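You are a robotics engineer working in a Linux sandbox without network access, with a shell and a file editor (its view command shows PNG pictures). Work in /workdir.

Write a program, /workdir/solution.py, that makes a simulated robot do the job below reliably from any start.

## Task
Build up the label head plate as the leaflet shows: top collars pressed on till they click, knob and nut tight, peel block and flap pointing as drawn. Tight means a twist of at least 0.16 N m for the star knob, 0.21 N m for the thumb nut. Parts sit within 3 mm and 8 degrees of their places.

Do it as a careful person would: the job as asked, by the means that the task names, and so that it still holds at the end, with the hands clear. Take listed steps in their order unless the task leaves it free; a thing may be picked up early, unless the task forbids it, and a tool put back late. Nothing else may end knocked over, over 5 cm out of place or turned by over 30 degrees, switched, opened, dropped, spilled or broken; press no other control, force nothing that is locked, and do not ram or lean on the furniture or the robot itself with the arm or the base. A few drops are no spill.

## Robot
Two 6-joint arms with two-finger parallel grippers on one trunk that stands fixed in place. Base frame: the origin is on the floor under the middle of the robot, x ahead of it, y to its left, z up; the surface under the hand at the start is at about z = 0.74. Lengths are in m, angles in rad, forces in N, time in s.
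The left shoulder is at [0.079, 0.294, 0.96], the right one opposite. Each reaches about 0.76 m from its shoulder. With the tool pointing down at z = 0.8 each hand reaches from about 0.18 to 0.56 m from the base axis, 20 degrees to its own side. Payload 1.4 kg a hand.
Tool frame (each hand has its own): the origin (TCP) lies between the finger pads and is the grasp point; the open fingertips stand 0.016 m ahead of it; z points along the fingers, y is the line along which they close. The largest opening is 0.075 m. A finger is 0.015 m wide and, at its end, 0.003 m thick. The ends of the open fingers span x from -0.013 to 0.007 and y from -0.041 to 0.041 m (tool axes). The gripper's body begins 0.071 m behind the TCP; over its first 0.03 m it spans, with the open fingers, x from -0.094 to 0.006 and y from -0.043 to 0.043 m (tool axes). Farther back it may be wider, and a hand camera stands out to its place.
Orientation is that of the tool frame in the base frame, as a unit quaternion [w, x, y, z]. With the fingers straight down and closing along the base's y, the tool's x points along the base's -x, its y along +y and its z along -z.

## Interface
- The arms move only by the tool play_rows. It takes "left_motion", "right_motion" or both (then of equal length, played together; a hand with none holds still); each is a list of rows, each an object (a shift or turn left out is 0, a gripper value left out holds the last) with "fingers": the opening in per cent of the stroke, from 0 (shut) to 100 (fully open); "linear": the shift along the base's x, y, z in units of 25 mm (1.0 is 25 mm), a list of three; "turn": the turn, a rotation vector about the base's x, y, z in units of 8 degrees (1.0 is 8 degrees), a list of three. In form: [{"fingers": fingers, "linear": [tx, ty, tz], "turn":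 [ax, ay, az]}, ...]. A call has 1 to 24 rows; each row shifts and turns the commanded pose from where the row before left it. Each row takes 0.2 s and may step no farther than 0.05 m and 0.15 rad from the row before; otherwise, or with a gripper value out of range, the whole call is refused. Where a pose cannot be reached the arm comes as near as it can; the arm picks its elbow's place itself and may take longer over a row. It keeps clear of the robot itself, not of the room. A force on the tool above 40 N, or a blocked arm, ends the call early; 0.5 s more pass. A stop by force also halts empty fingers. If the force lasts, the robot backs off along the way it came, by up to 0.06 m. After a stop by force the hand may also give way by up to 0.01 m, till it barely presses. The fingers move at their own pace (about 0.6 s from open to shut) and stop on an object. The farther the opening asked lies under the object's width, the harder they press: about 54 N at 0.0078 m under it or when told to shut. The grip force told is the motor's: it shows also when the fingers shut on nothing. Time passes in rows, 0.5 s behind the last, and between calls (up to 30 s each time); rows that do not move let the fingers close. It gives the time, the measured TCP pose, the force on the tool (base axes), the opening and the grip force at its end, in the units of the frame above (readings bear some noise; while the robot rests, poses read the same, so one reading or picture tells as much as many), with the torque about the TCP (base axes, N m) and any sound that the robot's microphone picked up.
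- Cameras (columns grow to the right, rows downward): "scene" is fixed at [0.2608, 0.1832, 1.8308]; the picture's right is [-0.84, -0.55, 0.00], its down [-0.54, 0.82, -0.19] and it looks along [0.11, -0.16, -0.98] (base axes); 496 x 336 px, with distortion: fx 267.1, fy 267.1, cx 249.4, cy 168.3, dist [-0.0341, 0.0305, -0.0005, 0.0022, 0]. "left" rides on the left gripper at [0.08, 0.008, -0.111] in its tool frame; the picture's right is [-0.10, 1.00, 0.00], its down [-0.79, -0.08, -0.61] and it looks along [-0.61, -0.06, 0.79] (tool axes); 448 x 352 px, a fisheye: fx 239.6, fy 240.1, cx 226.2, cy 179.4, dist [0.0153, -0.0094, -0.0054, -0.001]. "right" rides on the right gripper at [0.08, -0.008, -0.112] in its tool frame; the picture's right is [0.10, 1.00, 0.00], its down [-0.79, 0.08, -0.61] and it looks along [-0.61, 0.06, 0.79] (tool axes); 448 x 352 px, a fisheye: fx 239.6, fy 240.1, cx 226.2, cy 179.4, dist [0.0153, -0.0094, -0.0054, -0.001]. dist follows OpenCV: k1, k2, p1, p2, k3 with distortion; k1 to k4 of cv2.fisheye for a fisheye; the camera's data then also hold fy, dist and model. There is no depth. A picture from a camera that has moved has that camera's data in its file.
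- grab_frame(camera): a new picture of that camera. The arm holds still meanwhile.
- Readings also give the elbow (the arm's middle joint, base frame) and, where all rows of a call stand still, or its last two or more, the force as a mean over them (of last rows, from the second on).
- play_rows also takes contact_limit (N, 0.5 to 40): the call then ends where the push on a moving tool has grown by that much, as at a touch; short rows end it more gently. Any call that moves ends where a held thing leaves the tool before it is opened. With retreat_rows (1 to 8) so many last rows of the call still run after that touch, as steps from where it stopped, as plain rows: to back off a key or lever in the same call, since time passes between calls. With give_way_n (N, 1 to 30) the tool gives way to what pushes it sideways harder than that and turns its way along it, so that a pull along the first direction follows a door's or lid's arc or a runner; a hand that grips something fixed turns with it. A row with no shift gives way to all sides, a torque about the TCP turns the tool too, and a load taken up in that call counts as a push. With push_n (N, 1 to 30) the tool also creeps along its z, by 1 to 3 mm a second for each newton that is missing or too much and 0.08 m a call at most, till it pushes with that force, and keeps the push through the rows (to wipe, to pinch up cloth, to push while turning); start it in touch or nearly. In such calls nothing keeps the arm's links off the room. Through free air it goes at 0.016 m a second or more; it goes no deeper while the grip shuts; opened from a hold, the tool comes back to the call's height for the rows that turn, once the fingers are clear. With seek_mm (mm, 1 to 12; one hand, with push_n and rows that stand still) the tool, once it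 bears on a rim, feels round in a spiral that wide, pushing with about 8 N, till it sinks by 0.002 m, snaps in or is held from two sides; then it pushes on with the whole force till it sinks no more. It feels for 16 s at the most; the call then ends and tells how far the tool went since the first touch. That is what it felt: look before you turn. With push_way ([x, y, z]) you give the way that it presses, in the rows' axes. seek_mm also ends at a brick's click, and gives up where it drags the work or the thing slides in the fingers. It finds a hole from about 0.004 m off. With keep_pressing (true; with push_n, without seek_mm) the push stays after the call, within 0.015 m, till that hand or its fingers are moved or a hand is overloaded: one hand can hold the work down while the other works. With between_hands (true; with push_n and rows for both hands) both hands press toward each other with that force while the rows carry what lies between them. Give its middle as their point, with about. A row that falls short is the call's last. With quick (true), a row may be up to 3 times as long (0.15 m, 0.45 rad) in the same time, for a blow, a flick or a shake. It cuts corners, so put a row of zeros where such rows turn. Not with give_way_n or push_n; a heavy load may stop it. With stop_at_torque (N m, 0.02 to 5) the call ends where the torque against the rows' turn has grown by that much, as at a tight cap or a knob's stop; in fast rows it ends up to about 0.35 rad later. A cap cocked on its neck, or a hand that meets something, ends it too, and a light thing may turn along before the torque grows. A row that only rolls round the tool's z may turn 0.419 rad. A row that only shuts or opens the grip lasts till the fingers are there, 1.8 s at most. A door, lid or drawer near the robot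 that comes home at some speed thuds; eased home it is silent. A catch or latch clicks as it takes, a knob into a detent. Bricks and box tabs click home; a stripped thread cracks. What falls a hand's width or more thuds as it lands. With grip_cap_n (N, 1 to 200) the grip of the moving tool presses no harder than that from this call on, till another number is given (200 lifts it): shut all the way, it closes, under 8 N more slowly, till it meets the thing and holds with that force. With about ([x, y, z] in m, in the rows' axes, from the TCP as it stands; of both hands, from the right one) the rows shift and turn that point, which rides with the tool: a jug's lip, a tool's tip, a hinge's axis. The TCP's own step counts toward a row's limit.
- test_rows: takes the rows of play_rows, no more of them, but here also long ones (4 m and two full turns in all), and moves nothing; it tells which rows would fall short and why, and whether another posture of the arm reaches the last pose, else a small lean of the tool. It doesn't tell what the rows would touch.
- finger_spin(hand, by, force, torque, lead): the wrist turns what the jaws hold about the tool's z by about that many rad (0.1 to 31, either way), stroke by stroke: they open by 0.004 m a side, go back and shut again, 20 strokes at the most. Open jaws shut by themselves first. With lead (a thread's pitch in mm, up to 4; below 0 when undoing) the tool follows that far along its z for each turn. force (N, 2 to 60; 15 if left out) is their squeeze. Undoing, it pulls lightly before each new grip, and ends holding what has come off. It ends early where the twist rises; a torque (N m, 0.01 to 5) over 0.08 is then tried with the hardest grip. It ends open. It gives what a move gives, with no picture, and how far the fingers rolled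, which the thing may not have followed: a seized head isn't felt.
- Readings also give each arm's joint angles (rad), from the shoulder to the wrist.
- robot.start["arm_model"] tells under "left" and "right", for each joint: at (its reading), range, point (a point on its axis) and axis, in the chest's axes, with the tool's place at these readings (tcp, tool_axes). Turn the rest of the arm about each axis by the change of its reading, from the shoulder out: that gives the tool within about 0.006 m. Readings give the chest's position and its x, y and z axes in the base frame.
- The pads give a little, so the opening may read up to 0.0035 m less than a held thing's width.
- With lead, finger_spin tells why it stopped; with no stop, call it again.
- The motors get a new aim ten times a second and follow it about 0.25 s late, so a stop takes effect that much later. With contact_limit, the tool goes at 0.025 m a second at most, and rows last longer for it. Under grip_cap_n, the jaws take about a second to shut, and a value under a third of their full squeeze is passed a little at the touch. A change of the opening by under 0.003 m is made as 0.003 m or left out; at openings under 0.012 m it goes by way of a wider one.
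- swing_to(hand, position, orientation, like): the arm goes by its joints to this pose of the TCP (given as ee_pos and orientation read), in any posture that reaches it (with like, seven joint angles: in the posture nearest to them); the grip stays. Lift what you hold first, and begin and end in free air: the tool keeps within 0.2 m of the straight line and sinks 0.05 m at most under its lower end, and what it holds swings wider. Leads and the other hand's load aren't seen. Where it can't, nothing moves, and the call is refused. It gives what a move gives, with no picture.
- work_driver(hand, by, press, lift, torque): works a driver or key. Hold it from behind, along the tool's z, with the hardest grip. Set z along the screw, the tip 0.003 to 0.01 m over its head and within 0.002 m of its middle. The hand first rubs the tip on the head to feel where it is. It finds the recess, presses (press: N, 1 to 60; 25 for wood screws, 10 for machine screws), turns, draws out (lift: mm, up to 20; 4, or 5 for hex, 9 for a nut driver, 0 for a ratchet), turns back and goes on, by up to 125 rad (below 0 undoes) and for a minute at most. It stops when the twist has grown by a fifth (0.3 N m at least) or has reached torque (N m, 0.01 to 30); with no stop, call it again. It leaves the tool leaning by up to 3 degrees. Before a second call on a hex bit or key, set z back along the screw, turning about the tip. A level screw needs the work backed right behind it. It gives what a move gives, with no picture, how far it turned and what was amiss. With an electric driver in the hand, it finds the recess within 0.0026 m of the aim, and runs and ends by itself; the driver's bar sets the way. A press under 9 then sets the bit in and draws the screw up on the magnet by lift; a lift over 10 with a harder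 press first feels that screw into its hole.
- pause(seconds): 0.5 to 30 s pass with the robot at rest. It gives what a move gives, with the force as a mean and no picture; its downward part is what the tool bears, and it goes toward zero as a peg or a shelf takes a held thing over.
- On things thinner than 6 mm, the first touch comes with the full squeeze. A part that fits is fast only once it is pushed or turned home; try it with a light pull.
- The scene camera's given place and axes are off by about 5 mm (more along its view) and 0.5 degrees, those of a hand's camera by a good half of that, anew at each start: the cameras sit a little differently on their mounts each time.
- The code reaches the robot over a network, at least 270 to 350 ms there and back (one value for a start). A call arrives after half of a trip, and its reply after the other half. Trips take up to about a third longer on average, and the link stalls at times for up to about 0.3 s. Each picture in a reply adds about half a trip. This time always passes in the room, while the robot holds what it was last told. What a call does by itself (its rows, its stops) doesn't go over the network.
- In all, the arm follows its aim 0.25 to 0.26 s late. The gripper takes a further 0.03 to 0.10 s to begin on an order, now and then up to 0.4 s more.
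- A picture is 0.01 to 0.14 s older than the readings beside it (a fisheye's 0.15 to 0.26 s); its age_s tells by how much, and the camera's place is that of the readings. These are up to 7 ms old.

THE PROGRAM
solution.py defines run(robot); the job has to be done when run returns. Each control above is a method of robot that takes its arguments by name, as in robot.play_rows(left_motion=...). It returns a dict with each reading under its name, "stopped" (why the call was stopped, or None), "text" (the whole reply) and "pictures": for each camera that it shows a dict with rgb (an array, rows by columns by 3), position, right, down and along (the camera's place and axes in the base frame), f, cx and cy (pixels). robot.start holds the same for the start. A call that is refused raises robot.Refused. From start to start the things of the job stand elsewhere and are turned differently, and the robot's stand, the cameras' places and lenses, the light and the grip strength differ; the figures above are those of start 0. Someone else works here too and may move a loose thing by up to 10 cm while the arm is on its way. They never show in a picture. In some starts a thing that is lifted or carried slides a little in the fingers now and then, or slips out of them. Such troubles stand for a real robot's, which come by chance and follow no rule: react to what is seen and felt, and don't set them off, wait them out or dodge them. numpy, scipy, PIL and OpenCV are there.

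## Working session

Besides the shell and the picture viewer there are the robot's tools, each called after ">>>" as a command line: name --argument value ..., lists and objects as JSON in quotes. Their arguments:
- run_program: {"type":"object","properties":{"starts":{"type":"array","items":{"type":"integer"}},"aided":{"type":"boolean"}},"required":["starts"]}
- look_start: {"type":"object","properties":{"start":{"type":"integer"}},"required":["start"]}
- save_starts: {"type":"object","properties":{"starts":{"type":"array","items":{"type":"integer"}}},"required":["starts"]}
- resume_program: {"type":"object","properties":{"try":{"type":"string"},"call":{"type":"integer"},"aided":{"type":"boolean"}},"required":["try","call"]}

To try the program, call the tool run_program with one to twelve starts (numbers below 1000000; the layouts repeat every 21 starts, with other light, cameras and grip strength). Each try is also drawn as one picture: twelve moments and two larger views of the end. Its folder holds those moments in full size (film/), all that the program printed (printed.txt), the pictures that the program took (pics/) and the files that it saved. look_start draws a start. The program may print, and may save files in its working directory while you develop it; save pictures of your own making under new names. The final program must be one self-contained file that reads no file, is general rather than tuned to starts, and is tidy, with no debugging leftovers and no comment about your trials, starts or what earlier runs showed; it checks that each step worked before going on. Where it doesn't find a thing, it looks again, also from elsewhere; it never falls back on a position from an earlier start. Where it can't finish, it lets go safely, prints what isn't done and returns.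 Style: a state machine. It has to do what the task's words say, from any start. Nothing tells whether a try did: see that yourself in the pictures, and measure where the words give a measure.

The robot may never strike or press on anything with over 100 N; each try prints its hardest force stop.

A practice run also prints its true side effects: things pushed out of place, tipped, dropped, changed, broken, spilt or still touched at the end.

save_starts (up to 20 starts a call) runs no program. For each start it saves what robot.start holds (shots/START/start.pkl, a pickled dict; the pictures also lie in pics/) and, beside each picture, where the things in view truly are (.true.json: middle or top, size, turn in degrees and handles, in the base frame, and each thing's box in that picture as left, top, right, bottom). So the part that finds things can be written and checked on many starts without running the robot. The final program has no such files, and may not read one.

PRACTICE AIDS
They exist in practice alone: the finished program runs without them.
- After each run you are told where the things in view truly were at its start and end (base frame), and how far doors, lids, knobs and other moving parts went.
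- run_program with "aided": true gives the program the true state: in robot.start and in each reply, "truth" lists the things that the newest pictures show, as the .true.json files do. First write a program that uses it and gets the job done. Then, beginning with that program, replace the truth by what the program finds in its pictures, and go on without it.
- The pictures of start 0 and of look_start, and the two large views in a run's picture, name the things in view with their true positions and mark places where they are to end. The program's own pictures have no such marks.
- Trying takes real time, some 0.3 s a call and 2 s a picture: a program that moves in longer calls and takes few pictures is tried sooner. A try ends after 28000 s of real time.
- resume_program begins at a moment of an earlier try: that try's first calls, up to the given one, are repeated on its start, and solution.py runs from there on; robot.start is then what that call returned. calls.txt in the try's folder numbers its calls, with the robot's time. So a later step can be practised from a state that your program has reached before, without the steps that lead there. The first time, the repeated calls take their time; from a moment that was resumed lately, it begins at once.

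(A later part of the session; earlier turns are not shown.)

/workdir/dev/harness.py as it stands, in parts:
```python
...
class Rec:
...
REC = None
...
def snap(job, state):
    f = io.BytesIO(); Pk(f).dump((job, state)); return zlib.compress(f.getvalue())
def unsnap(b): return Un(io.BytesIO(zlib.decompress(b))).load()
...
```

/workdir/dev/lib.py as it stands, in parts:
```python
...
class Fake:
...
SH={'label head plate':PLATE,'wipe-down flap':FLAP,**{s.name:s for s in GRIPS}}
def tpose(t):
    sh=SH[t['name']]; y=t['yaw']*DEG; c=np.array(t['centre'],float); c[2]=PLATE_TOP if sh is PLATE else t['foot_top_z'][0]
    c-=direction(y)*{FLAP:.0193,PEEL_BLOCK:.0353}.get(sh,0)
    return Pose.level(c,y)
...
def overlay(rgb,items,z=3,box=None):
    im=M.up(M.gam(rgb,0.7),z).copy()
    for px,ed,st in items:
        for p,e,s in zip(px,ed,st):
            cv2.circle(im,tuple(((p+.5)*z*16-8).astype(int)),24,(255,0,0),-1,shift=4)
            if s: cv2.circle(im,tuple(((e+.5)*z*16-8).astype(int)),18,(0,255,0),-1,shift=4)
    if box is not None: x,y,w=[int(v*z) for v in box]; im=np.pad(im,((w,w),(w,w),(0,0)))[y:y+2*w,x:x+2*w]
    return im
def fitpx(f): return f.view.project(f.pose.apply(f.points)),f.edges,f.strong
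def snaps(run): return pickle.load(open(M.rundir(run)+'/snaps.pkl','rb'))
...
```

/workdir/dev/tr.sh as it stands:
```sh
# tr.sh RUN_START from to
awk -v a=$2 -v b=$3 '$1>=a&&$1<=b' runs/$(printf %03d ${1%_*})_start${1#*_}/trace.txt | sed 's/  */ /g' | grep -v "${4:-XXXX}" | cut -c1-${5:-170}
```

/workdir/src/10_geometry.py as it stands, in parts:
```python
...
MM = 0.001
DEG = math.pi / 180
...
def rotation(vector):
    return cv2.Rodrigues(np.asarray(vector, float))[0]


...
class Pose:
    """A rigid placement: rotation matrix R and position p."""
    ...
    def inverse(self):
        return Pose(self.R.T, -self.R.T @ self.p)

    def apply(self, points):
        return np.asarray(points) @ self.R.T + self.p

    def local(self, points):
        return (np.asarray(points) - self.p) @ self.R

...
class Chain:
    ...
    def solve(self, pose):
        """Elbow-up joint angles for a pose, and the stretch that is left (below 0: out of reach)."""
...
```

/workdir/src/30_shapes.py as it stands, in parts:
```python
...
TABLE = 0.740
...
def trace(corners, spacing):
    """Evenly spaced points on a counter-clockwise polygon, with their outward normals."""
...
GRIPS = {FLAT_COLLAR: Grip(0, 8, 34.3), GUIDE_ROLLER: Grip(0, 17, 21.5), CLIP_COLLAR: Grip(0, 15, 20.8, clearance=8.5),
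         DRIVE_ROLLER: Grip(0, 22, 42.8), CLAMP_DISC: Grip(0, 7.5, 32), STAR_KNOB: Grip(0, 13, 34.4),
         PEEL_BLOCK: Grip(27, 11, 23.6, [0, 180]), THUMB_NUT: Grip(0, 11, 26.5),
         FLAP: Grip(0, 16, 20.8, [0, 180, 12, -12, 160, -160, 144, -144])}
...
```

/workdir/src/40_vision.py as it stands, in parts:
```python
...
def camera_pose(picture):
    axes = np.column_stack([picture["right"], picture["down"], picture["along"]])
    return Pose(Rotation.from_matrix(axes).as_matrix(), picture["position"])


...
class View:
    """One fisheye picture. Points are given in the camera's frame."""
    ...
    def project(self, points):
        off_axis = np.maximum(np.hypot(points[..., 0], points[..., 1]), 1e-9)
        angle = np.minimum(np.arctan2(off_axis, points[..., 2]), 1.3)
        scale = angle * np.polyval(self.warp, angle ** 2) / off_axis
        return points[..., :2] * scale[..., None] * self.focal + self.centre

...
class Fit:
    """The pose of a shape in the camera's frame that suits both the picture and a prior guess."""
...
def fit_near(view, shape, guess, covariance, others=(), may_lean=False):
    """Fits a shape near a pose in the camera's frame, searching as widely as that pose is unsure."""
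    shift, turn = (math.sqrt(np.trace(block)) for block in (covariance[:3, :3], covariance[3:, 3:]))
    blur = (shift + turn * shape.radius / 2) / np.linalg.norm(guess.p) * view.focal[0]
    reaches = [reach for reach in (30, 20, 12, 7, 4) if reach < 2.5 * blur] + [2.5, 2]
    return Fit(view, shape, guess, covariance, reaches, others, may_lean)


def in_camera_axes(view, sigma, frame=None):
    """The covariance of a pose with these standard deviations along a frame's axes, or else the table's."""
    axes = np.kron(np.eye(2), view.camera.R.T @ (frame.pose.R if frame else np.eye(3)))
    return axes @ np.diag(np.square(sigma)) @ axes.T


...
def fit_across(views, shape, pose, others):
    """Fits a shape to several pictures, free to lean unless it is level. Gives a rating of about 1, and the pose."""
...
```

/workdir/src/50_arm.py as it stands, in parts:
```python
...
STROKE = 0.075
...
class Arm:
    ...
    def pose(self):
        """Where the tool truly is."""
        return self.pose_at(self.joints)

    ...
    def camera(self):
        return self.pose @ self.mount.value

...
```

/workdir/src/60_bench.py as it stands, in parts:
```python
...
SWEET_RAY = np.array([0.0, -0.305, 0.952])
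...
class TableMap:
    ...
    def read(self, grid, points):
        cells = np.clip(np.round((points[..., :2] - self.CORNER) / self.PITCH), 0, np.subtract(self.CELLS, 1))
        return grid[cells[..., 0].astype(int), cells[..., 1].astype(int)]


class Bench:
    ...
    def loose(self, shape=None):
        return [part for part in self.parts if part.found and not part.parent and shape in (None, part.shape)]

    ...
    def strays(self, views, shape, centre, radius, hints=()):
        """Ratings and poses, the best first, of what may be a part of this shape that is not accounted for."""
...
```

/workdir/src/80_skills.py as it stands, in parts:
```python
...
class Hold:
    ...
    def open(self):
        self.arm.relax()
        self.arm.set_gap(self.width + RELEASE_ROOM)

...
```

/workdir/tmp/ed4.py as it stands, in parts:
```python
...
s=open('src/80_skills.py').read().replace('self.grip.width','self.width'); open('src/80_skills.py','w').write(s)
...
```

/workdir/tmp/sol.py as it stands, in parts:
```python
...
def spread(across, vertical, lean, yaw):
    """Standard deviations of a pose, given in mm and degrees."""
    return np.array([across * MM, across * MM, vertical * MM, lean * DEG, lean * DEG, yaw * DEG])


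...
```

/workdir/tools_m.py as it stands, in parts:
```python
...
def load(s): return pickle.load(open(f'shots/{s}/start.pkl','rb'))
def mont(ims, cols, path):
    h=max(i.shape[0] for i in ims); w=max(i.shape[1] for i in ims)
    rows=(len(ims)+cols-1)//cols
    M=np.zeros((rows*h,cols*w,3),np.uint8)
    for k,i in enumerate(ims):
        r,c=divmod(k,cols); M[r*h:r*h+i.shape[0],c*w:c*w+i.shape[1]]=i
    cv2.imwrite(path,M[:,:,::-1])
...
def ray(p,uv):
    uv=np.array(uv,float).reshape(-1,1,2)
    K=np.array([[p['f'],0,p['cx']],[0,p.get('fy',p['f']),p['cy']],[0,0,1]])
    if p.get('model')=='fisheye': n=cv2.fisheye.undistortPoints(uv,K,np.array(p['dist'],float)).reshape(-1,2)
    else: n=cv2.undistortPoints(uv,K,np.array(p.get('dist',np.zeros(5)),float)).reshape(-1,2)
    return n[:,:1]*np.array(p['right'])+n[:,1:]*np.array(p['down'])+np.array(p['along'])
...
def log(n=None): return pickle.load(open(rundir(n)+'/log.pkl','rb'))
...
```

```bash
cd /workdir && sh dev/tr.sh 35_10 419 480 "" 190; echo; sh dev/tr.sh 35_5 408 480 "" 190
```

```text
 419 988 DROP thumb nut from [ 413.5 -425.2 860. ] to [ 392. -407. 752.] tilt 180 on plate False
 419 988 LOST thumb nut 1 
 420 991 SEARCH thumb nut 1 
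 423 996 see r plate T n50(55) q1.00 s1.3 err[ 1.6 -0.5 0.1] yaw-0.3 lean0/0
 426 1002 see r plate T n98(108) q0.99 s0.5 err[ 1.6 -0.5 0.1] yaw-0.3 lean0/0
 430 1011 see r plate N n0 q0.00 s0.0 err[ 1.6 -0.5 0.1] yaw-0.3 lean0/0
 430 1011 strays 3 0.66[ 392. -408.2 748.1] l0 0.65[ 392. -408.2 747.9] l0
 433 1025 see r plate T n61 q0.95 s1.5 err[ 1.5 -0.5 0.1] yaw-0.3 lean0/0
 436 1031 see r plate T n128(143) q1.00 s1.8 err[ 1.6 -0.6 0.1] yaw-0.3 lean0/0
 440 1041 see r plate N n0 q0.00 s0.0 err[ 1.6 -0.6 0.1] yaw-0.3 lean0/0
 440 1041 strays 6 0.62[ 391.4 -407.8 747.4] l0 0.60[ 391.4 -407.8 747.4] l0
 440 1041 cpu 14
 440 1041 CHOOSE thumb nut 1 
 440 1041 PICK thumb nut 1 right tilt38 swing-91 [ 391.4 -407.8 744. ]
 443 1054 see r plate N n0 q0.00 s0.0 err[ 1.6 -0.6 0.1] yaw-0.3 lean0/0
 443 1054 stock flar flar flar guer guer guer clar clar clar drer stob peck flap
 443 1054 CHOOSE thumb nut 2 
 443 1054 SEARCH thumb nut 2 
 447 1066 see r plate T n93(99) q1.00 s0.9 err[ 1.5 -0.6 0.1] yaw-0.3 lean0/0
 450 1072 see r plate N n33 q1.00 s0.5 err[ 1.5 -0.6 0.1] yaw-0.3 lean0/0
 454 1081 see r plate N n10(17) q0.00 s0.0 err[ 1.5 -0.6 0.1] yaw-0.3 lean0/0
 454 1081 strays 3 0.65[ 391.8 -408.3 757.3] l65 0.62[ 391.7 -407.6 748.4] l0
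 457 1095 see r plate T n90(101) q1.00 s2.2 err[ 1.5 -0.5 0.1] yaw-0.3 lean0/0
 460 1101 see r plate T n84(101) q1.00 s1.4 err[ 1.5 -0.6 0.1] yaw-0.3 lean0/0
 464 1111 see r plate N n20 q0.85 s0.4 err[ 1.5 -0.6 0.1] yaw-0.3 lean0/0
 464 1111 strays 6 0.62[ 391.5 -408.1 747.8] l0 0.62[ 391.4 -408.1 747.9] l0
 464 1111 cpu 16
 464 1111 CHOOSE thumb nut 3 
 464 1111 PICK thumb nut 2 right tilt33 swing-76 [ 391.5 -408.1 744. ]
 467 1125 see r plate N n0 q0.00 s0.0 err[ 1.5 -0.6 0.1] yaw-0.3 lean0/0
 467 1125 stock flar flar flar guer guer guer clar clar clar drer stob peck thut flap
 470 1132 see r plate N n0 q0.00 s0.0 err[ 1.5 -0.5 0.1] yaw-0.3 lean0/0 | thumb F n74 q0.46 s0.5 c0.9/n74 q0.46 s1.5 c0.3 err[-1.4 0.8 -0.1] yaw-0.0 lean0/180
 473 1135 see r plate N n0 q0.00 s0.0 err[ 1.5 -0.5 0.1] yaw-0.3 lean0/0 | thumb F n76 q0.44 s0.7 c1.2/n76 q0.42 s2.0 c1.5 err[-0.4 0.8 -0.1] yaw-0.0 lean0/180
 475 1139 close True gap26.7 [ 0.9 -0. 11. ]
 475 1139 LIFT thumb nut 1 
 478 1142 see r plate N n0 q0.00 s0.0 err[ 1.5 -0.5 0.1] yaw-0.3 lean0/0 | thumb F n57 q0.35 s0.4 c1.4/n59 q0.41 s0.8 c1.1 err[-1.8 1.9 -0.2] yaw-0.0 lean2/179
 479 1142 RESULT thumb nut True 179 time 155 setdowns 0 searches 2
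 479 1142 SET_DOWN thumb nut 0 

 408 1012 DROP thumb nut from [ 494.3 -285.9 863.4] to [ 482. -325. 752.] tilt 0 on plate False
 408 1012 LOST thumb nut 1 
 409 1015 SEARCH thumb nut 1 
 412 1020 see r plate T n50 q0.98 s0.9 err[ 6.8 -4.7 -0. ] yaw0.1 lean0/0
 415 1026 see r plate T n88 q1.00 s0.9 err[ 6.8 -4.7 -0. ] yaw0.1 lean0/0
 419 1035 see r plate N n0 q0.00 s0.0 err[ 6.8 -4.7 -0. ] yaw0.1 lean0/0
 419 1035 strays 3 0.96[ 488.8 -330.8 751. ] l0 0.89[ 489.1 -330.3 752.3] l6
 422 1047 see r plate N n33 q1.00 s1.0 err[ 6.8 -4.7 -0. ] yaw0.1 lean0/0
 425 1053 see r plate T n107 q1.00 s1.4 err[ 6.8 -4.7 -0. ] yaw0.1 lean0/0
 429 1063 see r plate N n0 q0.00 s0.0 err[ 6.8 -4.7 -0. ] yaw0.1 lean0/0
 429 1063 strays 6 0.60[ 490.1 -330.3 755.7] l49 0.60[ 489.8 -330.9 756.8] l52
 429 1063 cpu 12
 429 1063 CHOOSE thumb nut 1 
 429 1063 PICK thumb nut 1 right tilt12 swing16 [ 496. -329. 750.4]
 433 1077 see r plate N n34 q1.00 s0.9 err[ 6.8 -4.6 -0.1] yaw0.1 lean0/0 | thumb T n61 q0.68 s1.1 c0.3/n61 q0.62 s0.9 c0.3 err[14.1 -4.4 7. ] yaw-0.0 lean46/0
 435 1081 see r plate N n19 q1.00 s0.7 err[ 6.8 -4.6 -0. ] yaw0.1 lean0/0 | thumb T n58 q0.67 s1.3 c0.5/n58 q0.75 s0.6 c0.5 err[13.9 -4.5 6.6] yaw0.0 lean46/0
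 438 1084 see r plate N n8 q0.00 s0.0 err[ 6.9 -4.6 -0.1] yaw0.1 lean0/0 | thumb T n44 q0.62 s0.8 c0.7/n44 q0.65 s0.9 c0.7 err[13.5 -4.6 7.1] yaw-0.0 lean46/0
 439 1086 close True gap26.4 [0.6 0. 8.5]
 439 1086 LIFT thumb nut 1 
 442 1089 see r plate N n34 q1.00 s0.7 err[ 6.9 -4.6 -0.1] yaw0.1 lean0/0 | thumb F n36 q0.42 s0.8 c0.7/n35 q0.57 s1.3 c0.8 err[13.6 -3.1 7.7] yaw0.0 lean44/2
 442 1089 SET_DOWN thumb nut 1 
 446 1100 see r plate N n0 q0.00 s0.0 err[ 6.9 -4.6 -0.1] yaw0.1 lean0/0 | thumb F n35 q0.43 s0.7 c0.9/n34 q0.65 s1.4 c0.9 err[ 3.5 -8.3 4.2] yaw0.0 lean1/44
 450 1110 SEARCH thumb nut 2 
 453 1118 see r plate N n3 q0.00 s0.0 err[ 6.9 -4.6 -0.1] yaw0.1 lean0/0
 456 1124 see r plate N n0 q0.00 s0.0 err[ 6.9 -4.6 -0.1] yaw0.1 lean0/0
 460 1133 see r plate N n0 q0.00 s0.0 err[ 6.9 -4.6 -0.1] yaw0.1 lean0/0
 460 1133 strays 3 0.73[ 376.1 -503.2 746.5] l0 0.56[ 377.5 -500.3 751. ] l180
 462 1146 see r plate N n0 q0.00 s0.0 err[ 6.9 -4.6 -0.1] yaw0.1 lean0/0
 465 1152 see r plate T n43 q1.00 s1.1 err[ 6.9 -4.6 -0.1] yaw0.1 lean0/0
 469 1162 see r plate N n0 q0.00 s0.0 err[ 6.9 -4.6 -0.1] yaw0.1 lean0/0
 469 1162 strays 6 0.91[ 377.1 -499.6 751. ] l48 0.72[ 376.9 -499.5 751.6] l49
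 469 1162 cpu 16
 469 1162 CHOOSE thumb nut 2 
 469 1162 PICK thumb nut 2 right tilt-12 swing-78 [ 379.1 -494. 745.6]
 472 1178 see r plate N n0 q0.00 s0.0 err[ 7. -4.6 -0.1] yaw0.2 lean0/0 | thumb T n78 q0.87 s1.0 c0.8 err[ 7.2 -0.3 2.3] yaw0.0 lean49/48
 475 1182 see r plate N n0 q0.00 s0.0 err[ 7. -4.6 -0.1] yaw0.2 lean0/0 | thumb T n78 q0.85 s1.1 c0.8 err[ 7. -0.4 2.4] yaw0.0 lean49/48
 478 1185 see r plate N n0 q0.00 s0.0 err[ 7. -4.6 -0.1] yaw0.2 lean0/0 | thumb T n77 q0.88 s0.6 c0.9 err[ 7. -0.3 2.5] yaw0.0 lean49/48
 480 1190 close True gap26.0 [0.7 0. 9.3]
 480 1190 LIFT thumb nut 2 
```

```bash
cd /workdir && cat dev/ov.py; python dev/ov.py 35_10 425 426 427 471 473 479
```

```text
# ov.py RUN CALL... : pictures with the last fits drawn in
exec(open('dev/lib.py').read())
run=sys.argv[1]; L=M.log(run); F=pickle.load(open(M.rundir(run)+'/fits.pkl','rb')); base=min(k[0] for k in snaps(run)); ims=[]
for c in sys.argv[2:]:
    c,*box=map(int,c.split(',')); i=c-base
    while L[i][0]!='grab_frame': i-=1
    rgb=list(L[i][2]['pictures'].values())[0]['rgb']
    z=1.4 if not box else 220/box[2]
    ims.append(M.lab(overlay(rgb,[f[2:5] for f in F if f[0]==c],z,box or None),c))
M.mont(ims,2 if len(ims)<5 else 3,'tmp/a.png')
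```

```bash
cd /workdir && python dev/ov.py 35_10 423,226,110,70 433,226,110,70 436,226,110,70 470,226,150,70 473,226,150,70 478,226,150,70; cp tmp/a.png tmp/b.png; python dev/ov.py 35_5 412,226,110,70 422,226,110,70 425,226,110,70 429,226,110,70 435,226,150,70 442,226,150,70
```

```text
(no output)
```

View /workdir/tmp/b.png

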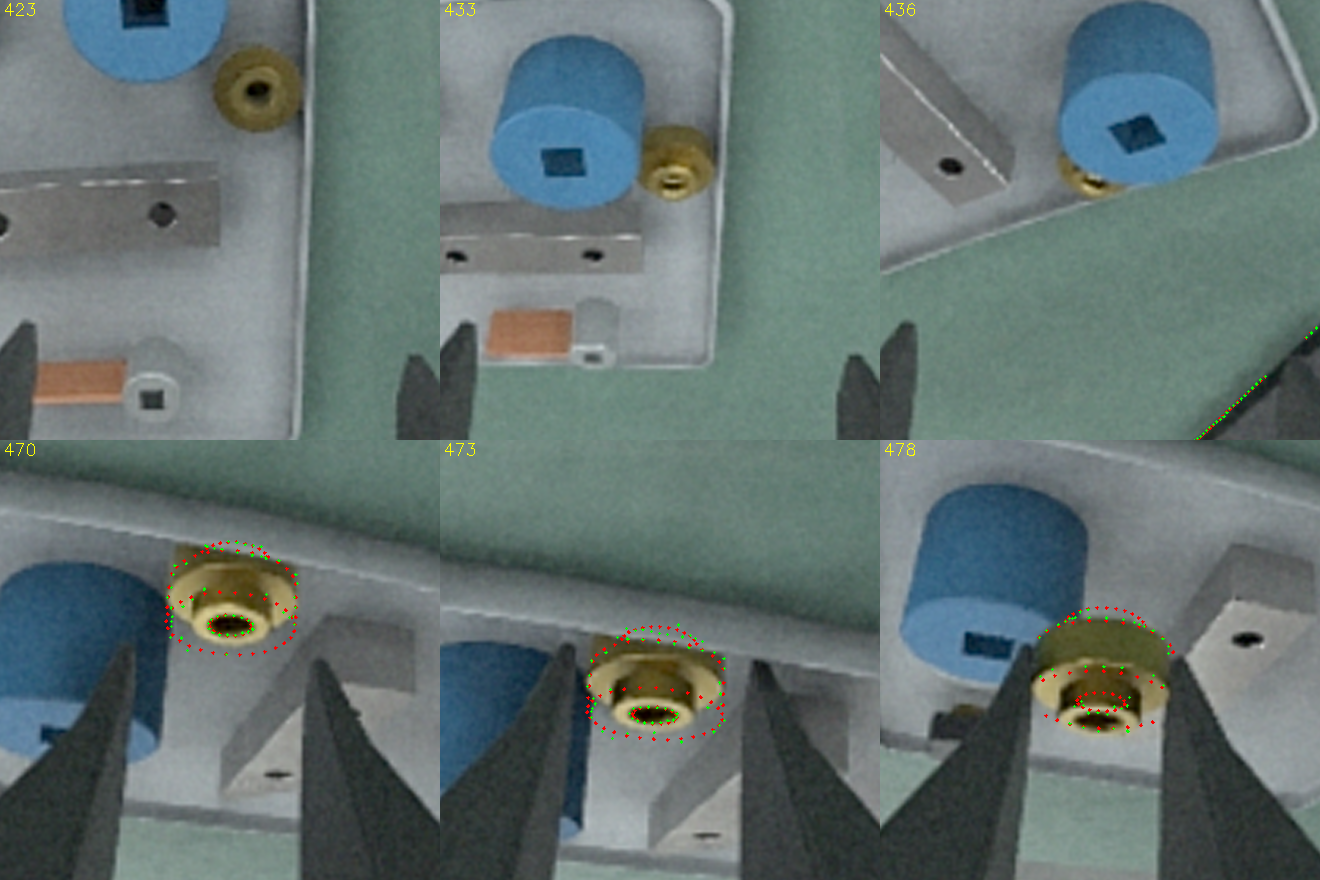

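View /workdir/tmp/a.png

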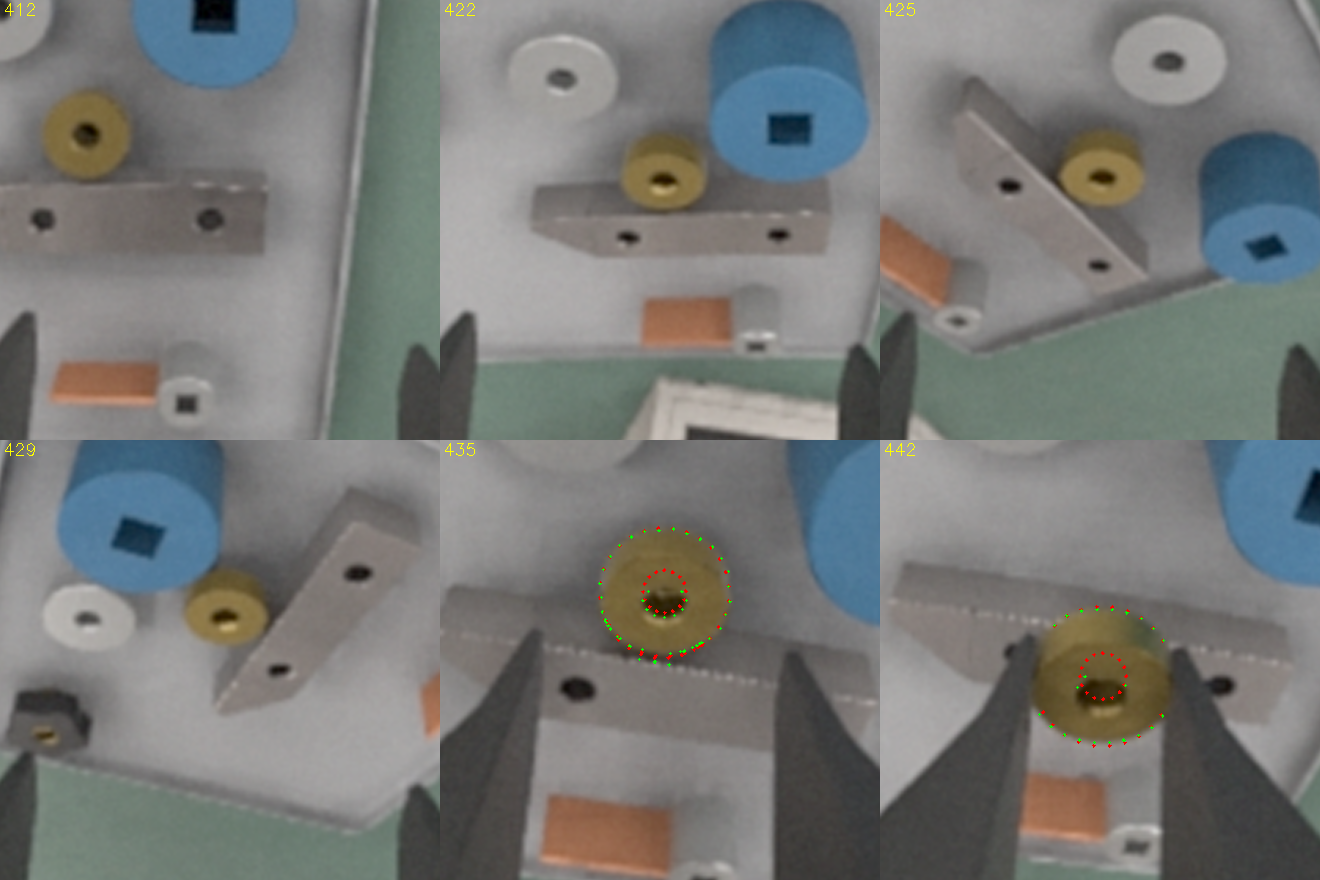

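```bash
cd /workdir && cat > dev/set6.py <<'E'
# every two-round search of runs with injected drops: six views and the truth
def set6(runs=(35,)):
    global REC
    for d in sorted(sum((glob.glob('runs/%03d_*'%n) for n in runs),[])):
        run='%d_%s'%(int(d[5:8]),d.split('start')[1]); L=M.log(run); REC=Rec(Fake(L[0][2])); S=snaps(run)
        T=[l.split() for l in open(d+'/trace.txt')]; sees=[]; name=None
        for n,w in enumerate(T):
            if len(w)<4: continue
            if w[2]=='SEARCH': name=' '.join(w[3:-1]); c0=int(w[0]); sees=[]
            if w[2]=='see': sees.append((int(w[0]),w[3]))
            if w[2]=='strays' and w[3]=='6':
                key=min((x for x in S if x[0]>=int(w[0]) and x[1] in('CHOOSE','PICK')),default=None)
                if not key or key[0]!=int(w[0]): continue
                job=unsnap(S[key])[0]; b=job.bench; sh=next(s for s in GRIPS if s.name==name); V=[]
                for c,side in sees[-6:]:
                    arm=b.arms[side=='l']; pic=L[c][2]['pictures'][arm.side]; arm.play.value=arm.play.value*0
                    v=View(arm,pic); v.gap=STROKE; v.joints=arm.chain.solve(camera_pose(pic)@arm.nominal_mount.inverse())[0]; V.append(v)
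                v=V[0]; ray=v.camera.R@SWEET_RAY; aim=v.camera.p+ray*(TABLE-v.camera.p[2])/ray[2]
                truth=[t for c,_ in sees[-6:] for t in L[c][2].get('truth') or []]
                tp=[t for i in range(int(w[0]),max(0,int(w[0])-60),-1) for t in (L[i][2].get('truth') or []) if 'plate' in t['name']]
                off=(b.plate.pose.p-tpose(tp[0]).p)*[1,1,0] if tp else np.zeros(3)
                seen=np.array(' '.join(w[4:]).split('[')[1].split(']')[0].split(),float)*MM if len(w)>4 else None
                last=min(b.loose(sh),key=lambda p:np.linalg.norm(p.pose.apply(sh.middle)-(aim if seen is None else seen)),default=None)
                if last: last.found=False
                cand=[t for t in truth if SH.get(t['name']) is sh and not any(np.linalg.norm(t['centre']+off-p.pose.apply(sh.middle))<.012 for p in b.loose(sh))]
                x=min(cand,key=lambda t:np.linalg.norm(t['centre']-aim),default=None)
                if x is not None and np.linalg.norm((x['centre']-aim)[:2])>.17: x=None
                yield run,int(w[0]),job,sh,x,V,aim,off,' '.join(w[4:])
E
cat > tmp/a.py <<'E'
exec(open('dev/lib.py').read()); exec(open('dev/set6.py').read())
D=[]
for run,c,job,sh,x,V,aim,off,txt in set6():
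    print(run,c,sh.name[:6],x and (np.round((np.array(x['centre'])+off)*1e3),x['tilt']),txt[:70])
    D.append(snap((run,c,job,sh,x,V,aim,off),None))
pickle.dump(D,open('tmp/set6.pkl','wb'))
E
time python tmp/a.py; ls -la tmp/set6.pkl
```

```text
35_10 212 guide  (array([367.,  90., 753.]), 0) 0.96[367.1 90. 751.2] l0 0.94[367. 89.9 751.4] l0
35_10 282 clip-o (array([546.,  69., 758.]), 118) 0.88[546.7 68.9 758.4] l119 0.87[546.6 68.9 758.4] l119
35_10 323 clip-o (array([458., 281., 749.]), 0) 0.80[457.8 280.2 749.7] l3 0.80[457.8 280.2 749.7] l3
35_10 379 star k (array([ 454., -197.,  764.]), 0) 0.78[ 453.9 -195.3 765.9] l0 0.78[ 453.9 -195.3 765.9] l0
35_10 440 thumb  (array([ 394., -408.,  752.]), 180) 0.62[ 391.4 -407.8 747.4] l0 0.60[ 391.4 -407.8 747.4] l0
35_10 464 thumb  (array([ 394., -408.,  752.]), 180) 0.62[ 391.5 -408.1 747.8] l0 0.62[ 391.4 -408.1 747.9] l0
35_10 524 flap (array([ 442., -222.,  757.]), 92) 0.63[ 442.8 -220.2 756.1] l91 0.59[ 443. -220.4 756. ] l94
35_10 567 flap (array([274., 163., 747.]), 90) 0.72[273.5 163.5 744.3] l91 0.71[273.5 163.5 744.3] l91
35_10 606 flap (array([296., 144., 747.]), 90) 0.77[296.9 143. 745.4] l91 0.77[296.8 142.8 745.6] l91
35_10 644 flap (array([245., 202., 747.]), 90) 0.68[243.8 201.8 744.3] l89 0.64[243.7 201.7 744.3] l89
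35_10 689 flap (array([248., 200., 747.]), 90) 0.72[250. 199.6 744.6] l91 0.72[250.1 199.6 744.3] l90
35_10 754 peel b (array([ 380., -218.,  767.]), 90) 0.81[ 380. -216.4 765.8] l87 0.81[ 380.1 -216.5 765.6] l87
35_10 791 peel b (array([ 584., -232.,  757.]), 172) 
35_10 835 peel b None 
35_10 866 peel b (array([ 583., -232.,  757.]), 172) 
35_10 899 peel b (array([ 583., -232.,  757.]), 172) 
35_10 950 drive  (array([ 394., -271.,  757.]), 180) 0.97[ 394.1 -271.7 754.7] l0 0.96[ 394. -271.7 754.6] l0
35_10 1006 flat c (array([411., 192., 750.]), 180) 0.98[412.4 191.4 751. ] l0 0.98[412.4 191.3 750.8] l0
35_10 1066 clamp  (array([ 519., -187.,  759.]), 0) 1.03[ 519.6 -187.2 760.7] l0 1.02[ 519.7 -187.2 760.4] l0
35_10 1100 clamp  (array([ 482., -166.,  759.]), 0) 1.02[ 481.3 -165.9 760.4] l0 1.00[ 481.3 -165.8 760.2] l0
35_2 204 guide  (array([462.,  99., 756.]), 90) 0.78[461. 100.2 755.6] l89 0.77[460.9 100.2 755.7] l89
35_2 249 guide  (array([501., -24., 753.]), 180) 1.03[502.8 -21.9 751.6] l0 1.03[502.8 -22. 751.6] l0
35_2 301 clip-o (array([549.,  25., 749.]), 180) 0.91[549.5 27.6 748.9] l180 0.91[549.5 27.7 748.9] l180
35_2 346 clip-o (array([256., 172., 749.]), 180) 1.00[254.3 171.9 747.8] l180 1.00[254.3 171.9 747.4] l180
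35_2 393 clip-o (array([285., 199., 749.]), 180) 1.04[283.1 198.1 747.8] l179 1.04[283. 198.1 747.8] l180
35_2 435 clip-o (array([434., 328., 749.]), 180) 0.98[431.1 329.7 749. ] l180 0.98[431.1 329.7 749. ] l180
35_2 477 clip-o (array([422., 339., 754.]), 117) 0.88[418.2 340.2 752.6] l119 0.87[418.2 340.2 752.6] l119
35_2 723 star k (array([ 430., -359.,  762.]), 90) 0.66[ 436.2 -364. 762.2] l90
35_2 762 star k (array([ 346., -582.,  749.]), 180) 0.89[ 351.4 -581.7 749. ] l180 0.89[ 351.4 -581.7 749. ] l180
35_2 804 star k (array([ 478., -156.,  749.]), 180) 0.88[ 480.7 -154.7 749.5] l180 0.88[ 480.7 -154.7 749.5] l180
35_2 885 thumb  (array([ 446., -350.,  758.]), 90) 0.56[ 452.2 -352.1 755.5] l47
35_2 918 thumb  (array([ 431., -341.,  755.]), 32) 0.64[ 433.4 -340.4 754.6] l28 0.64[ 433.3 -340.5 754.8] l29
35_2 955 thumb  (array([ 321., -543.,  748.]), 0) 1.00[ 323.8 -543.6 748. ] l0 0.94[ 323.9 -543.6 748.8] l3
35_2 1008 flap (array([ 563., -454.,  757.]), 0) 0.90[ 567.6 -453.6 756.5] l0 0.90[ 567.8 -453.4 756.4] l0
35_2 1046 flap (array([ 302., -276.,  753.]), 0) 0.94[ 304.6 -276.2 750.6] l0 0.94[ 304.6 -276.2 750.6] l0
35_2 1113 peel b (array([ 340., -210.,  764.]), 180) 0.98[ 340.5 -209.3 763.7] l180 0.98[ 340.5 -209.3 763.7] l180
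35_2 1154 peel b (array([ 292., -401.,  749.]), 180) 0.97[ 294.5 -401. 747. ] l180 0.97[ 294.5 -401. 747. ] l180
35_2 1193 peel b (array([ 266., -706.,  749.]), 180) 1.00[ 269.9 -709.2 748.2] l180 1.00[ 269.9 -709.2 748.2] l180
35_2 1231 peel b (array([ 267., -706.,  749.]), 180) 0.94[ 270.1 -708.4 749. ] l180 0.93[ 270.1 -708.4 749. ] l180
35_2 1272 peel b (array([ 359., -317.,  749.]), 180) 0.99[ 360.3 -316.2 747.4] l180 0.99[ 360.3 -316.2 747.4] l180
35_2 1348 drive  (array([ 226., -293.,  762.]), 90) 0.96[ 227.5 -292.8 760.2] l90 0.96[ 227.5 -292.8 760.3] l90
35_2 1388 drive  (array([ 501., -201.,  757.]), 180) 1.00[ 502. -200.2 755. ] l0 1.00[ 502. -200.2 755. ] l0
35_2 1443 flat c (array([443.,  29., 761.]), 0) 1.01[442.1 29. 761. ] l0 1.01[442.1 29. 761. ] l0
35_5 273 clip-o (array([449., 141., 764.]), 0) 0.89[448.9 140.3 765.4] l0 0.89[448.9 140.2 765.5] l0
35_5 329 star k (array([ 422., -209.,  758.]), 90) 0.58[ 423.1 -209.3 758.9] l89 0.58[ 423.1 -209.3 759. ] l89
35_5 370 star k (array([ 378., -500.,  749.]), 0) 0.89[ 377.6 -499.9 750. ] l0 0.89[ 377.6 -499.9 750. ] l0
35_5 429 thumb  (array([ 489., -330.,  752.]), 0) 0.60[ 490.1 -330.3 755.7] l49 0.60[ 489.8 -330.9 756.8] l52
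35_5 469 thumb  (array([ 378., -499.,  751.]), 48) 0.91[ 377.1 -499.6 751. ] l48 0.72[ 376.9 -499.5 751.6] l49
35_5 509 thumb  (array([ 424., -202.,  748.]), 0) 0.98[ 425.6 -200.7 748.7] l0 0.96[ 425.6 -200.6 748.7] l0
35_5 539 thumb  (array([ 380., -209.,  748.]), 180) 0.90[ 380.3 -208.9 747.8] l180 0.70[ 380.3 -209. 742.4] l0
35_5 579 thumb  (array([ 379., -502.,  754.]), 90) 0.73[ 378.2 -502.5 753.9] l89 0.64[ 378.2 -501.7 754.5] l83
35_5 654 flap (array([367., -35., 768.]), 180) 0.99[367.9 -34.8 767.8] l0 0.99[367.9 -34.8 767.8] l0
35_5 715 peel b (array([ 510., -322.,  753.]), 0) 0.67[ 680.3 -273.7 758.5] l129 0.67[ 682.8 -274.9 755.7] l128
35_5 736 peel b (array([ 510., -322.,  753.]), 0) 0.88[ 512.3 -321.2 751.7] l0 0.88[ 512.3 -321.2 751.7] l0
35_5 795 drive  (array([ 482., -182.,  762.]), 90) 0.95[ 483.1 -181.2 760.8] l91 0.95[ 483.2 -181.2 760.7] l89
35_5 836 drive  (array([ 381., -532.,  766.]), 149) 0.93[ 381.2 -532. 765.3] l30 0.93[ 381.2 -532. 765.2] l30
35_5 876 drive  (array([ 425., -199.,  757.]), 180) 0.99[ 427.5 -199. 755.8] l0 0.99[ 427.6 -199. 755.9] l0
35_5 932 flat c (array([441., 137., 761.]), 0) 1.03[440.4 137.5 761.3] l0 1.03[440.5 137.5 761.2] l0
35_5 990 clamp  (array([ 485., -358.,  748.]), 180) 
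35_9 269 guide  (array([457., 191., 752.]), 90) 0.88[457.7 191.1 749.4] l90 0.88[457.7 191.1 749.5] l90
35_9 307 guide  None 1.00[399.8 248.7 751.7] l0 0.99[399.9 248.7 751.6] l0
35_9 363 clip-o None 
35_9 400 clip-o None 0.92[535.7 292.7 753.6] l180 0.92[535.7 292.7 753.7] l180
35_9 436 clip-o None 0.87[451.8 357.2 761.4] l131 0.87[451.8 357.2 761.3] l131
35_9 477 clip-o None 0.75[424.7 381.7 749.9] l180 0.67[425.2 382. 762.2] l0
35_9 512 clip-o None 0.87[432. 399.9 749.1] l179 0.87[431.8 399.8 749.3] l179
35_9 566 star k None 0.83[ 460. -238.5 755.3] l32 0.82[ 461.7 -237.2 756.9] l34
35_9 605 star k None 0.83[ 380. -150.7 749.2] l0 0.83[ 380. -150.7 749.4] l0
35_9 656 thumb  None 0.58[ 554.3 -184. 746. ] l0 0.57[ 554.5 -184. 745.8] l0
35_9 720 flap None 0.91[ 409.5 -136.9 752.8] l0 0.79[ 409.5 -136.9 752.8] l0
35_9 783 peel b None 0.71[ 471.4 -212. 762.6] l92 0.71[ 471.4 -212. 762.6] l92
35_9 822 peel b None 0.79[ 310.3 -181.4 747.3] l5 0.79[ 310.3 -181.4 747.3] l5
35_9 907 drive  None 0.97[ 583.5 -271.5 765.5] l89 0.97[ 583.5 -271.5 765.5] l89
35_9 948 drive  None 1.00[ 400.7 -503.7 756.8] l0 1.00[ 400.7 -503.8 756.7] l0
35_9 1002 flat c None 1.00[430.6 320.7 745.5] l0 0.99[430.6 320.7 745.5] l0
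35_9 1057 flat c None 0.94[ 506.3 -154.9 758.3] l90 0.94[ 506.3 -154.9 758.4] l90
35_9 1099 flat c None 0.96[502.3 26.1 746.1] l0 0.96[502.3 26.1 746. ] l0
35_9 1165 clamp  None 
35_9 1213 clamp  None 0.79[ 271.1 -188.1 741.8] l0 0.79[ 271.1 -188.1 741.8] l0
-rw-r--r-- 1 agent agent 202764256 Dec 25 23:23 tmp/set6.pkl
real	1m1.430s
user	0m58.402s
sys	0m1.437s
```

```bash
cd /workdir && cat > dev/t6.py <<'E'
exec(open('dev/lib.py').read()); Fit.__init__=_fit
REC=Rec(Fake(M.load(0)))
def cases(only=()):
    for blob in pickle.load(open('tmp/set6.pkl','rb')):
        d=unsnap(blob)[0]
        if not only or '%s_%d'%d[:2] in only: yield d
E
cat > tmp/a.py <<'E'
exec(open('dev/t6.py').read())
ims=[]
for run,c,job,sh,x,V,aim,off in cases(['35_5_429','35_5_990','35_10_440','35_10_464']):
    b=job.bench; tc=np.array(x['centre'])+off
    R=rotation([math.pi*(x['tilt']>170),0,0]); pose=Pose(R,tc-R@sh.middle)
    near=[t for t in (b.plate,*b.parts) if t.found and (t is b.plate or np.linalg.norm(t.pose.p-pose.p)<.1)]
    print(run,c,sh.name,x['tilt'],'across',fit_across(V[3:]+V[:3],sh,pose,near)[0],fit_across(V[:3],sh,pose,near)[0], [t.shape.name for t in near])
    for v in V:
        cov=in_camera_axes(v,spread(3,2,.1,1)); f=fit_near(v,sh,v.camera.inverse()@pose,cov,near)
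        print('   n%d share%.2f q%.2f'%(f.count,f.share,f.quality), 'c%.2f'%f.colour_miss if f.count>=12 else '',((v.camera@f.pose).p-pose.p)*1e3)
        px=v.project(v.camera.local(tc))
        ims.append(overlay(v.image.astype(np.uint8),[fitpx(f)] if f.count>=12 else [],4,(*px,28)))
M.mont(ims,6,'tmp/a.png')
E
python tmp/a.py
```

```text
35_10 440 thumb nut 180 across 0.0 0.0 ['plate', 'drive roller', 'peel block']
   n104 share1.00 q0.42 c0.63 [1.88 0.9  1.24]
   n106 share1.00 q0.60 c0.20 [-0.16  1.8  -0.82]
   n105 share1.00 q0.78 c0.37 [-2.4  -0.57  0.85]
   n93 share0.89 q0.64 c0.53 [-0.03  0.87  0.2 ]
   n19 share0.18 q0.53 c1.26 [-2.11 -2.55 -1.4 ]
   n104 share1.00 q0.42 c0.55 [-0.86  1.66 -0.05]
35_10 464 thumb nut 180 across 0.48978061047412774 0.0 ['plate', 'drive roller', 'peel block']
   n105 share1.00 q0.67 c0.66 [-2.06 -0.73  1.72]
   n105 share1.00 q0.62 c0.10 [-0.3   1.84 -0.09]
   n106 share1.00 q0.45 c0.64 [0.81 1.83 1.31]
   n78 share0.75 q0.51 c0.56 [0.02 0.97 1.09]
   n89 share0.87 q0.85 c0.25 [-1.72  2.35  0.19]
   n104 share1.00 q0.52 c0.68 [ 1.17 -0.02 -1.93]
35_5 429 thumb nut 0 across 0.6271464546181411 0.9634297455350087 ['plate', 'drive roller', 'clamp disc', 'star knob', 'peel block']
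   n61 share0.98 q0.85 c0.30 [ 0.15 -1.52 -0.54]
   n60 share1.00 q0.99 c0.37 [-0.33  0.14 -1.4 ]
   n63 share1.00 q0.91 c0.19 [-0.25 -3.1  -1.59]
   n67 share0.96 q0.82 c0.47 [ 0.92 -1.7   0.68]
   n63 share0.93 q0.90 c0.50 [ 1.34  1.18 -0.93]
   n62 share0.90 q0.86 c0.26 [ 0.63 -2.82 -0.61]
35_5 990 clamp disc 180 across 0.4537704455545195 0.8353914949600956 ['plate', 'drive roller', 'star knob', 'peel block']
   n96 share0.92 q0.89 c0.11 [ 0.87 -1.06 -1.01]
   n102 share1.00 q0.76 c0.17 [ 2.48  1.52 -4.27]
   n104 share1.00 q0.68 c0.14 [-0.09 -0.65  0.7 ]
   n104 share1.00 q0.80 c0.12 [ 0.37 -0.99  2.81]
   n104 share1.00 q0.84 c0.09 [0.71 0.21 1.58]
   n104 share1.00 q0.61 c0.27 [ 1.35 -0.85  0.64]
```

View /workdir/tmp/a.png

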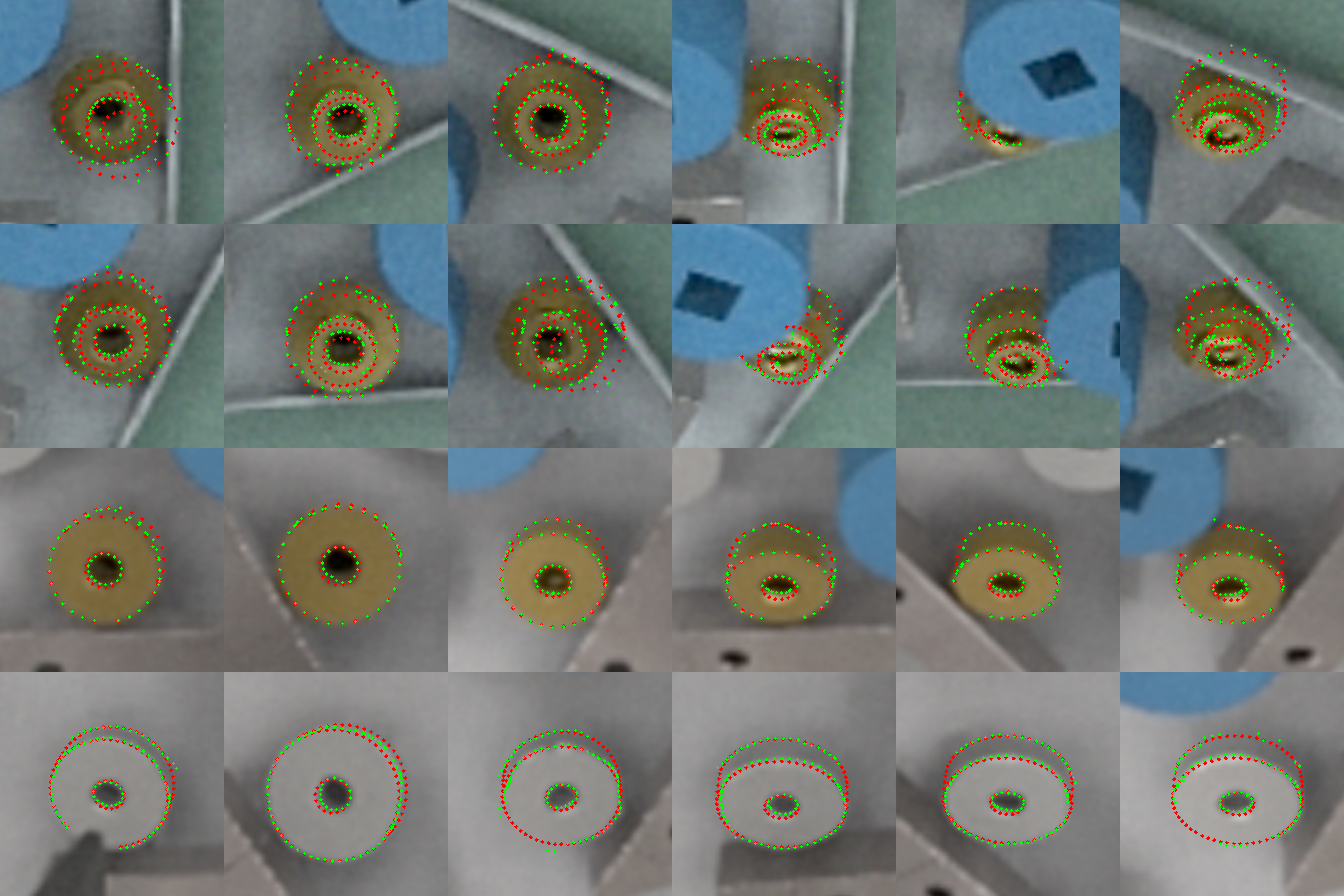

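```bash
cd /workdir && cat > tmp/a.py <<'E'
exec(open('dev/t6.py').read())
_fn=fit_near
def fit_near(view,*a):
    f=_fn(view,*a); print('    q%.2f'%f.quality,((view.camera@f.pose).p-P0.p)*1e3,((view.camera@a[1]).p-P0.p)*1e3); return f
for run,c,job,sh,x,V,aim,off in cases(['35_5_429','35_5_990']):
    b=job.bench; tc=np.array(x['centre'])+off
    R=rotation([math.pi*(x['tilt']>170),0,0]); P0=pose=Pose(R,tc-R@sh.middle)
    near=[t for t in (b.plate,*b.parts) if t.found and (t is b.plate or np.linalg.norm(t.pose.p-pose.p)<.1)]
    print(run,c,sh.name,x['tilt'],'across',fit_across(V[3:]+V[:3],sh,pose,near)[0])
E
python tmp/a.py
```

```text
    q0.53 [ 7.76 -1.85  4.16] [ 0.  0. -0.]
    q0.24 [ 5.   -1.05  6.49] [ 7.36 -1.73  3.77]
    q0.54 [ 2.93 -2.99  8.03] [ 4.93 -1.36  6.3 ]
    q0.60 [ 0.72 -1.78  7.5 ] [ 3.44 -2.34  7.86]
    q0.58 [-0.07 -1.3   8.64] [ 2.47 -2.15  8.08]
    q0.46 [ 0.14 -2.64  9.18] [ 1.62 -1.9   8.68]
    q0.53 [ 2.09 -1.83  9.65] [ 1.22 -2.05  9.05]
    q0.58 [ 0.55 -0.23 10.3 ] [ 1.68 -1.92  9.4 ]
    q0.53 [ 0.44 -2.02 10.09] [ 1.02 -1.29 10.01]
    q0.57 [-0.55 -1.22  9.92] [ 0.78 -1.54 10.15]
    q0.68 [-0.46 -0.66 10.05] [ 0.43 -1.46 10.19]
    q0.52 [-0.26 -2.25 10.54] [ 0.23 -1.29 10.23]
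35_5 429 thumb nut 0 across 0.6271464546181411
    q0.62 [ 9.53 -1.82  0.52] [ 0.  0. -0.]
    q0.25 [ 8.99 -1.98  0.81] [ 9.19 -1.73  0.2 ]
    q0.23 [ 9.18 -1.42  0.14] [ 8.9  -1.84  0.69]
    q0.62 [ 4.79 -2.49 -0.63] [ 9.18 -1.61  0.28]
    q0.21 [ 7.17 -1.98  0.13] [ 7.6  -1.92  0.47]
    q0.41 [ 3.74 -3.78  0.11] [ 7.51 -1.94  0.38]
    q0.58 [ 8.07 -1.72  2.04] [ 6.52 -2.3   0.79]
    q0.24 [ 7.13 -2.21  1.62] [ 7.34 -1.97  1.51]
    q0.19 [ 6.4  -2.66  2.37] [ 7.22 -2.05  1.59]
    q0.61 [ 3.72 -2.28  0.9 ] [ 6.8  -2.29  2.05]
    q0.21 [ 5.12 -1.89  1.62] [ 5.98 -2.29  1.94]
    q0.54 [ 2.6  -3.91  1.48] [ 5.79 -2.2   1.93]
35_5 990 clamp disc 180 across 0.4537704455545195
```

```bash
cd /workdir && cat > dev/t6all.py <<'E'
exec(open('dev/t6.py').read())
if os.environ.get('X'): exec(open(os.environ['X']).read())
part=int(sys.argv[1])
for n,(run,c,job,sh,x,V,aim,off) in enumerate(cases(sys.argv[2:])):
    if n%2!=part and part<2 or run=='35_9' and not sys.argv[2:]: continue
    b=job.bench; t0=time.time(); R1=b.strays(V[:3],sh,aim,0.13)
    v=V[3]; ray=v.camera.R@SWEET_RAY; spot=R1[0][1].apply(sh.middle) if R1 else v.camera.p+ray*(TABLE-v.camera.p[2])/ray[2]
    R=b.strays(V[3:]+V[:3],sh,spot,0.03,[p for _,p in R1[:4]])
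    def d(p): return np.linalg.norm(p.apply(sh.middle)-np.array(x['centre'])-off)*1e3 if x else 999
    def le(p):
        a=p.lean/DEG; return min(abs(a-x['tilt']),abs(180-a-x['tilt']) if sh.reversible else 999) if x else 999
    out=[]
    for Q in (R1,R):
        good=[(r,d(p),le(p)) for r,p in Q if d(p)<8 and le(p)<15]; bad=[(r,d(p),p.lean/DEG) for r,p in Q if not(d(p)<8 and le(p)<15)]
        ok=bool(good) and (not bad or good[0][0]>bad[0][0]) or (not x and not bad)
        out.append('%s %-14s|%-16s'%('ok ' if ok else 'BAD','%.2f d%.1f l%.0f'%good[0] if good else '-','%.2f d%.0f l%.0f'%bad[0] if bad else ''))
    print('%-5s %4d %s %4s'%(run,c,sh.name[:5],x and x['tilt']),*out,'%.0fs'%(time.time()-t0),flush=True)
E
cat > dev/t6.sh <<'E'
python dev/t6all.py 0 > tmp/$1.0 & python dev/t6all.py 1 > tmp/$1.1; wait; sort -k1,1 -k2,2n tmp/$1.0 tmp/$1.1 > tmp/$1.txt
E
export OMP_NUM_THREADS=1 OPENBLAS_NUM_THREADS=1; time sh dev/t6.sh base; cat tmp/base.txt
```

```text
Still running in the background as job /tmp/bash_jobs.1000/80c1080f405a (pid 9570).
```

```bash
cd /workdir && cat dev/e_body.py | head -30; cat dev/t_body3.py | head -30; ls runs | head -40; cat tmp/base.0 tmp/base.1 | wc -l
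```

```text
def main(r):
    b = Bench(r); rng = np.random.default_rng(1); out = []
    for n in range(900):
        arm = b.arms[n % 2]
        for _ in range(200):
            p = np.array([0.36, -arm.inward * rng.uniform(-0.2, 0.42), rng.uniform(0.745, 0.9)])
            q = p - [0.1, 0, 0]
            t = Pose.tool(p, arm.azimuth(q) + rng.uniform(-110, 110) * DEG, rng.choice([0, rng.uniform(-30, 48)]) * DEG)
            if all(arm.chain.solve(x)[1] > 0.01 and arm.chain.room(arm.chain.solve(x)[0]) > 4 * DEG for x in (t, t.shifted([-.1, 0, 0]), t.shifted([-.16, 0, 0]))): break
        mid = Pose.tool([0.40, p[1] * .5 + arm.reading.p[1] * .5, 0.9], arm.azimuth(p), 0)
        tw = [arm.reading.twist_to(mid), mid.twist_to(t)] + [np.r_[-0.009, 0, 0, 0, 0, 0]] * 22
        rows = [{"linear": (x[:3] / ROW_SHIFT).tolist(), "turn": (x[3:] / ROW_TURN).tolist()} for x in tw]
        try: rep = r.r.test_rows(**{arm.side + '_motion': rows})
        except Exception as e: print(e); continue
        out.append((arm.side, t.R, t.p, rep['text']))
        if n < 3: print(rep['text'][:700])
    pickle.dump(out, open('body.pkl', 'wb'))
__name__='x'; exec(open('dev/t_body.py').read())
for ledge in (.89,.91,.93):
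    m=[]
    for s,t in B:
        x,_,z=t.apply(np.r_[PALM.corners,HAND_CAMERA.corners]).T; m.append((TRUNK_FRONT-(x+np.clip(z-ledge,0,.045)).min())*1e3)
    print(ledge,np.percentile(m,[0,1,5,50]))
002_start1
003_start3
004_start3
005_start3
006_start3
007_start2
008_start2
008_start6
009_start2
010_start2
011_start0
012_start0
013_start0
014_start0
015_start0
016_start0
017_start12
018_start12
019_start12
020_start12
021_start12
022_start33
022_start54
023_start105
023_start106
023_start107
023_start108
023_start109
023_start110
023_start111
023_start112
023_start113
023_start114
023_start115
023_start116
024_start3
025_start0
025_start3
025_start4
025_start7
57
```

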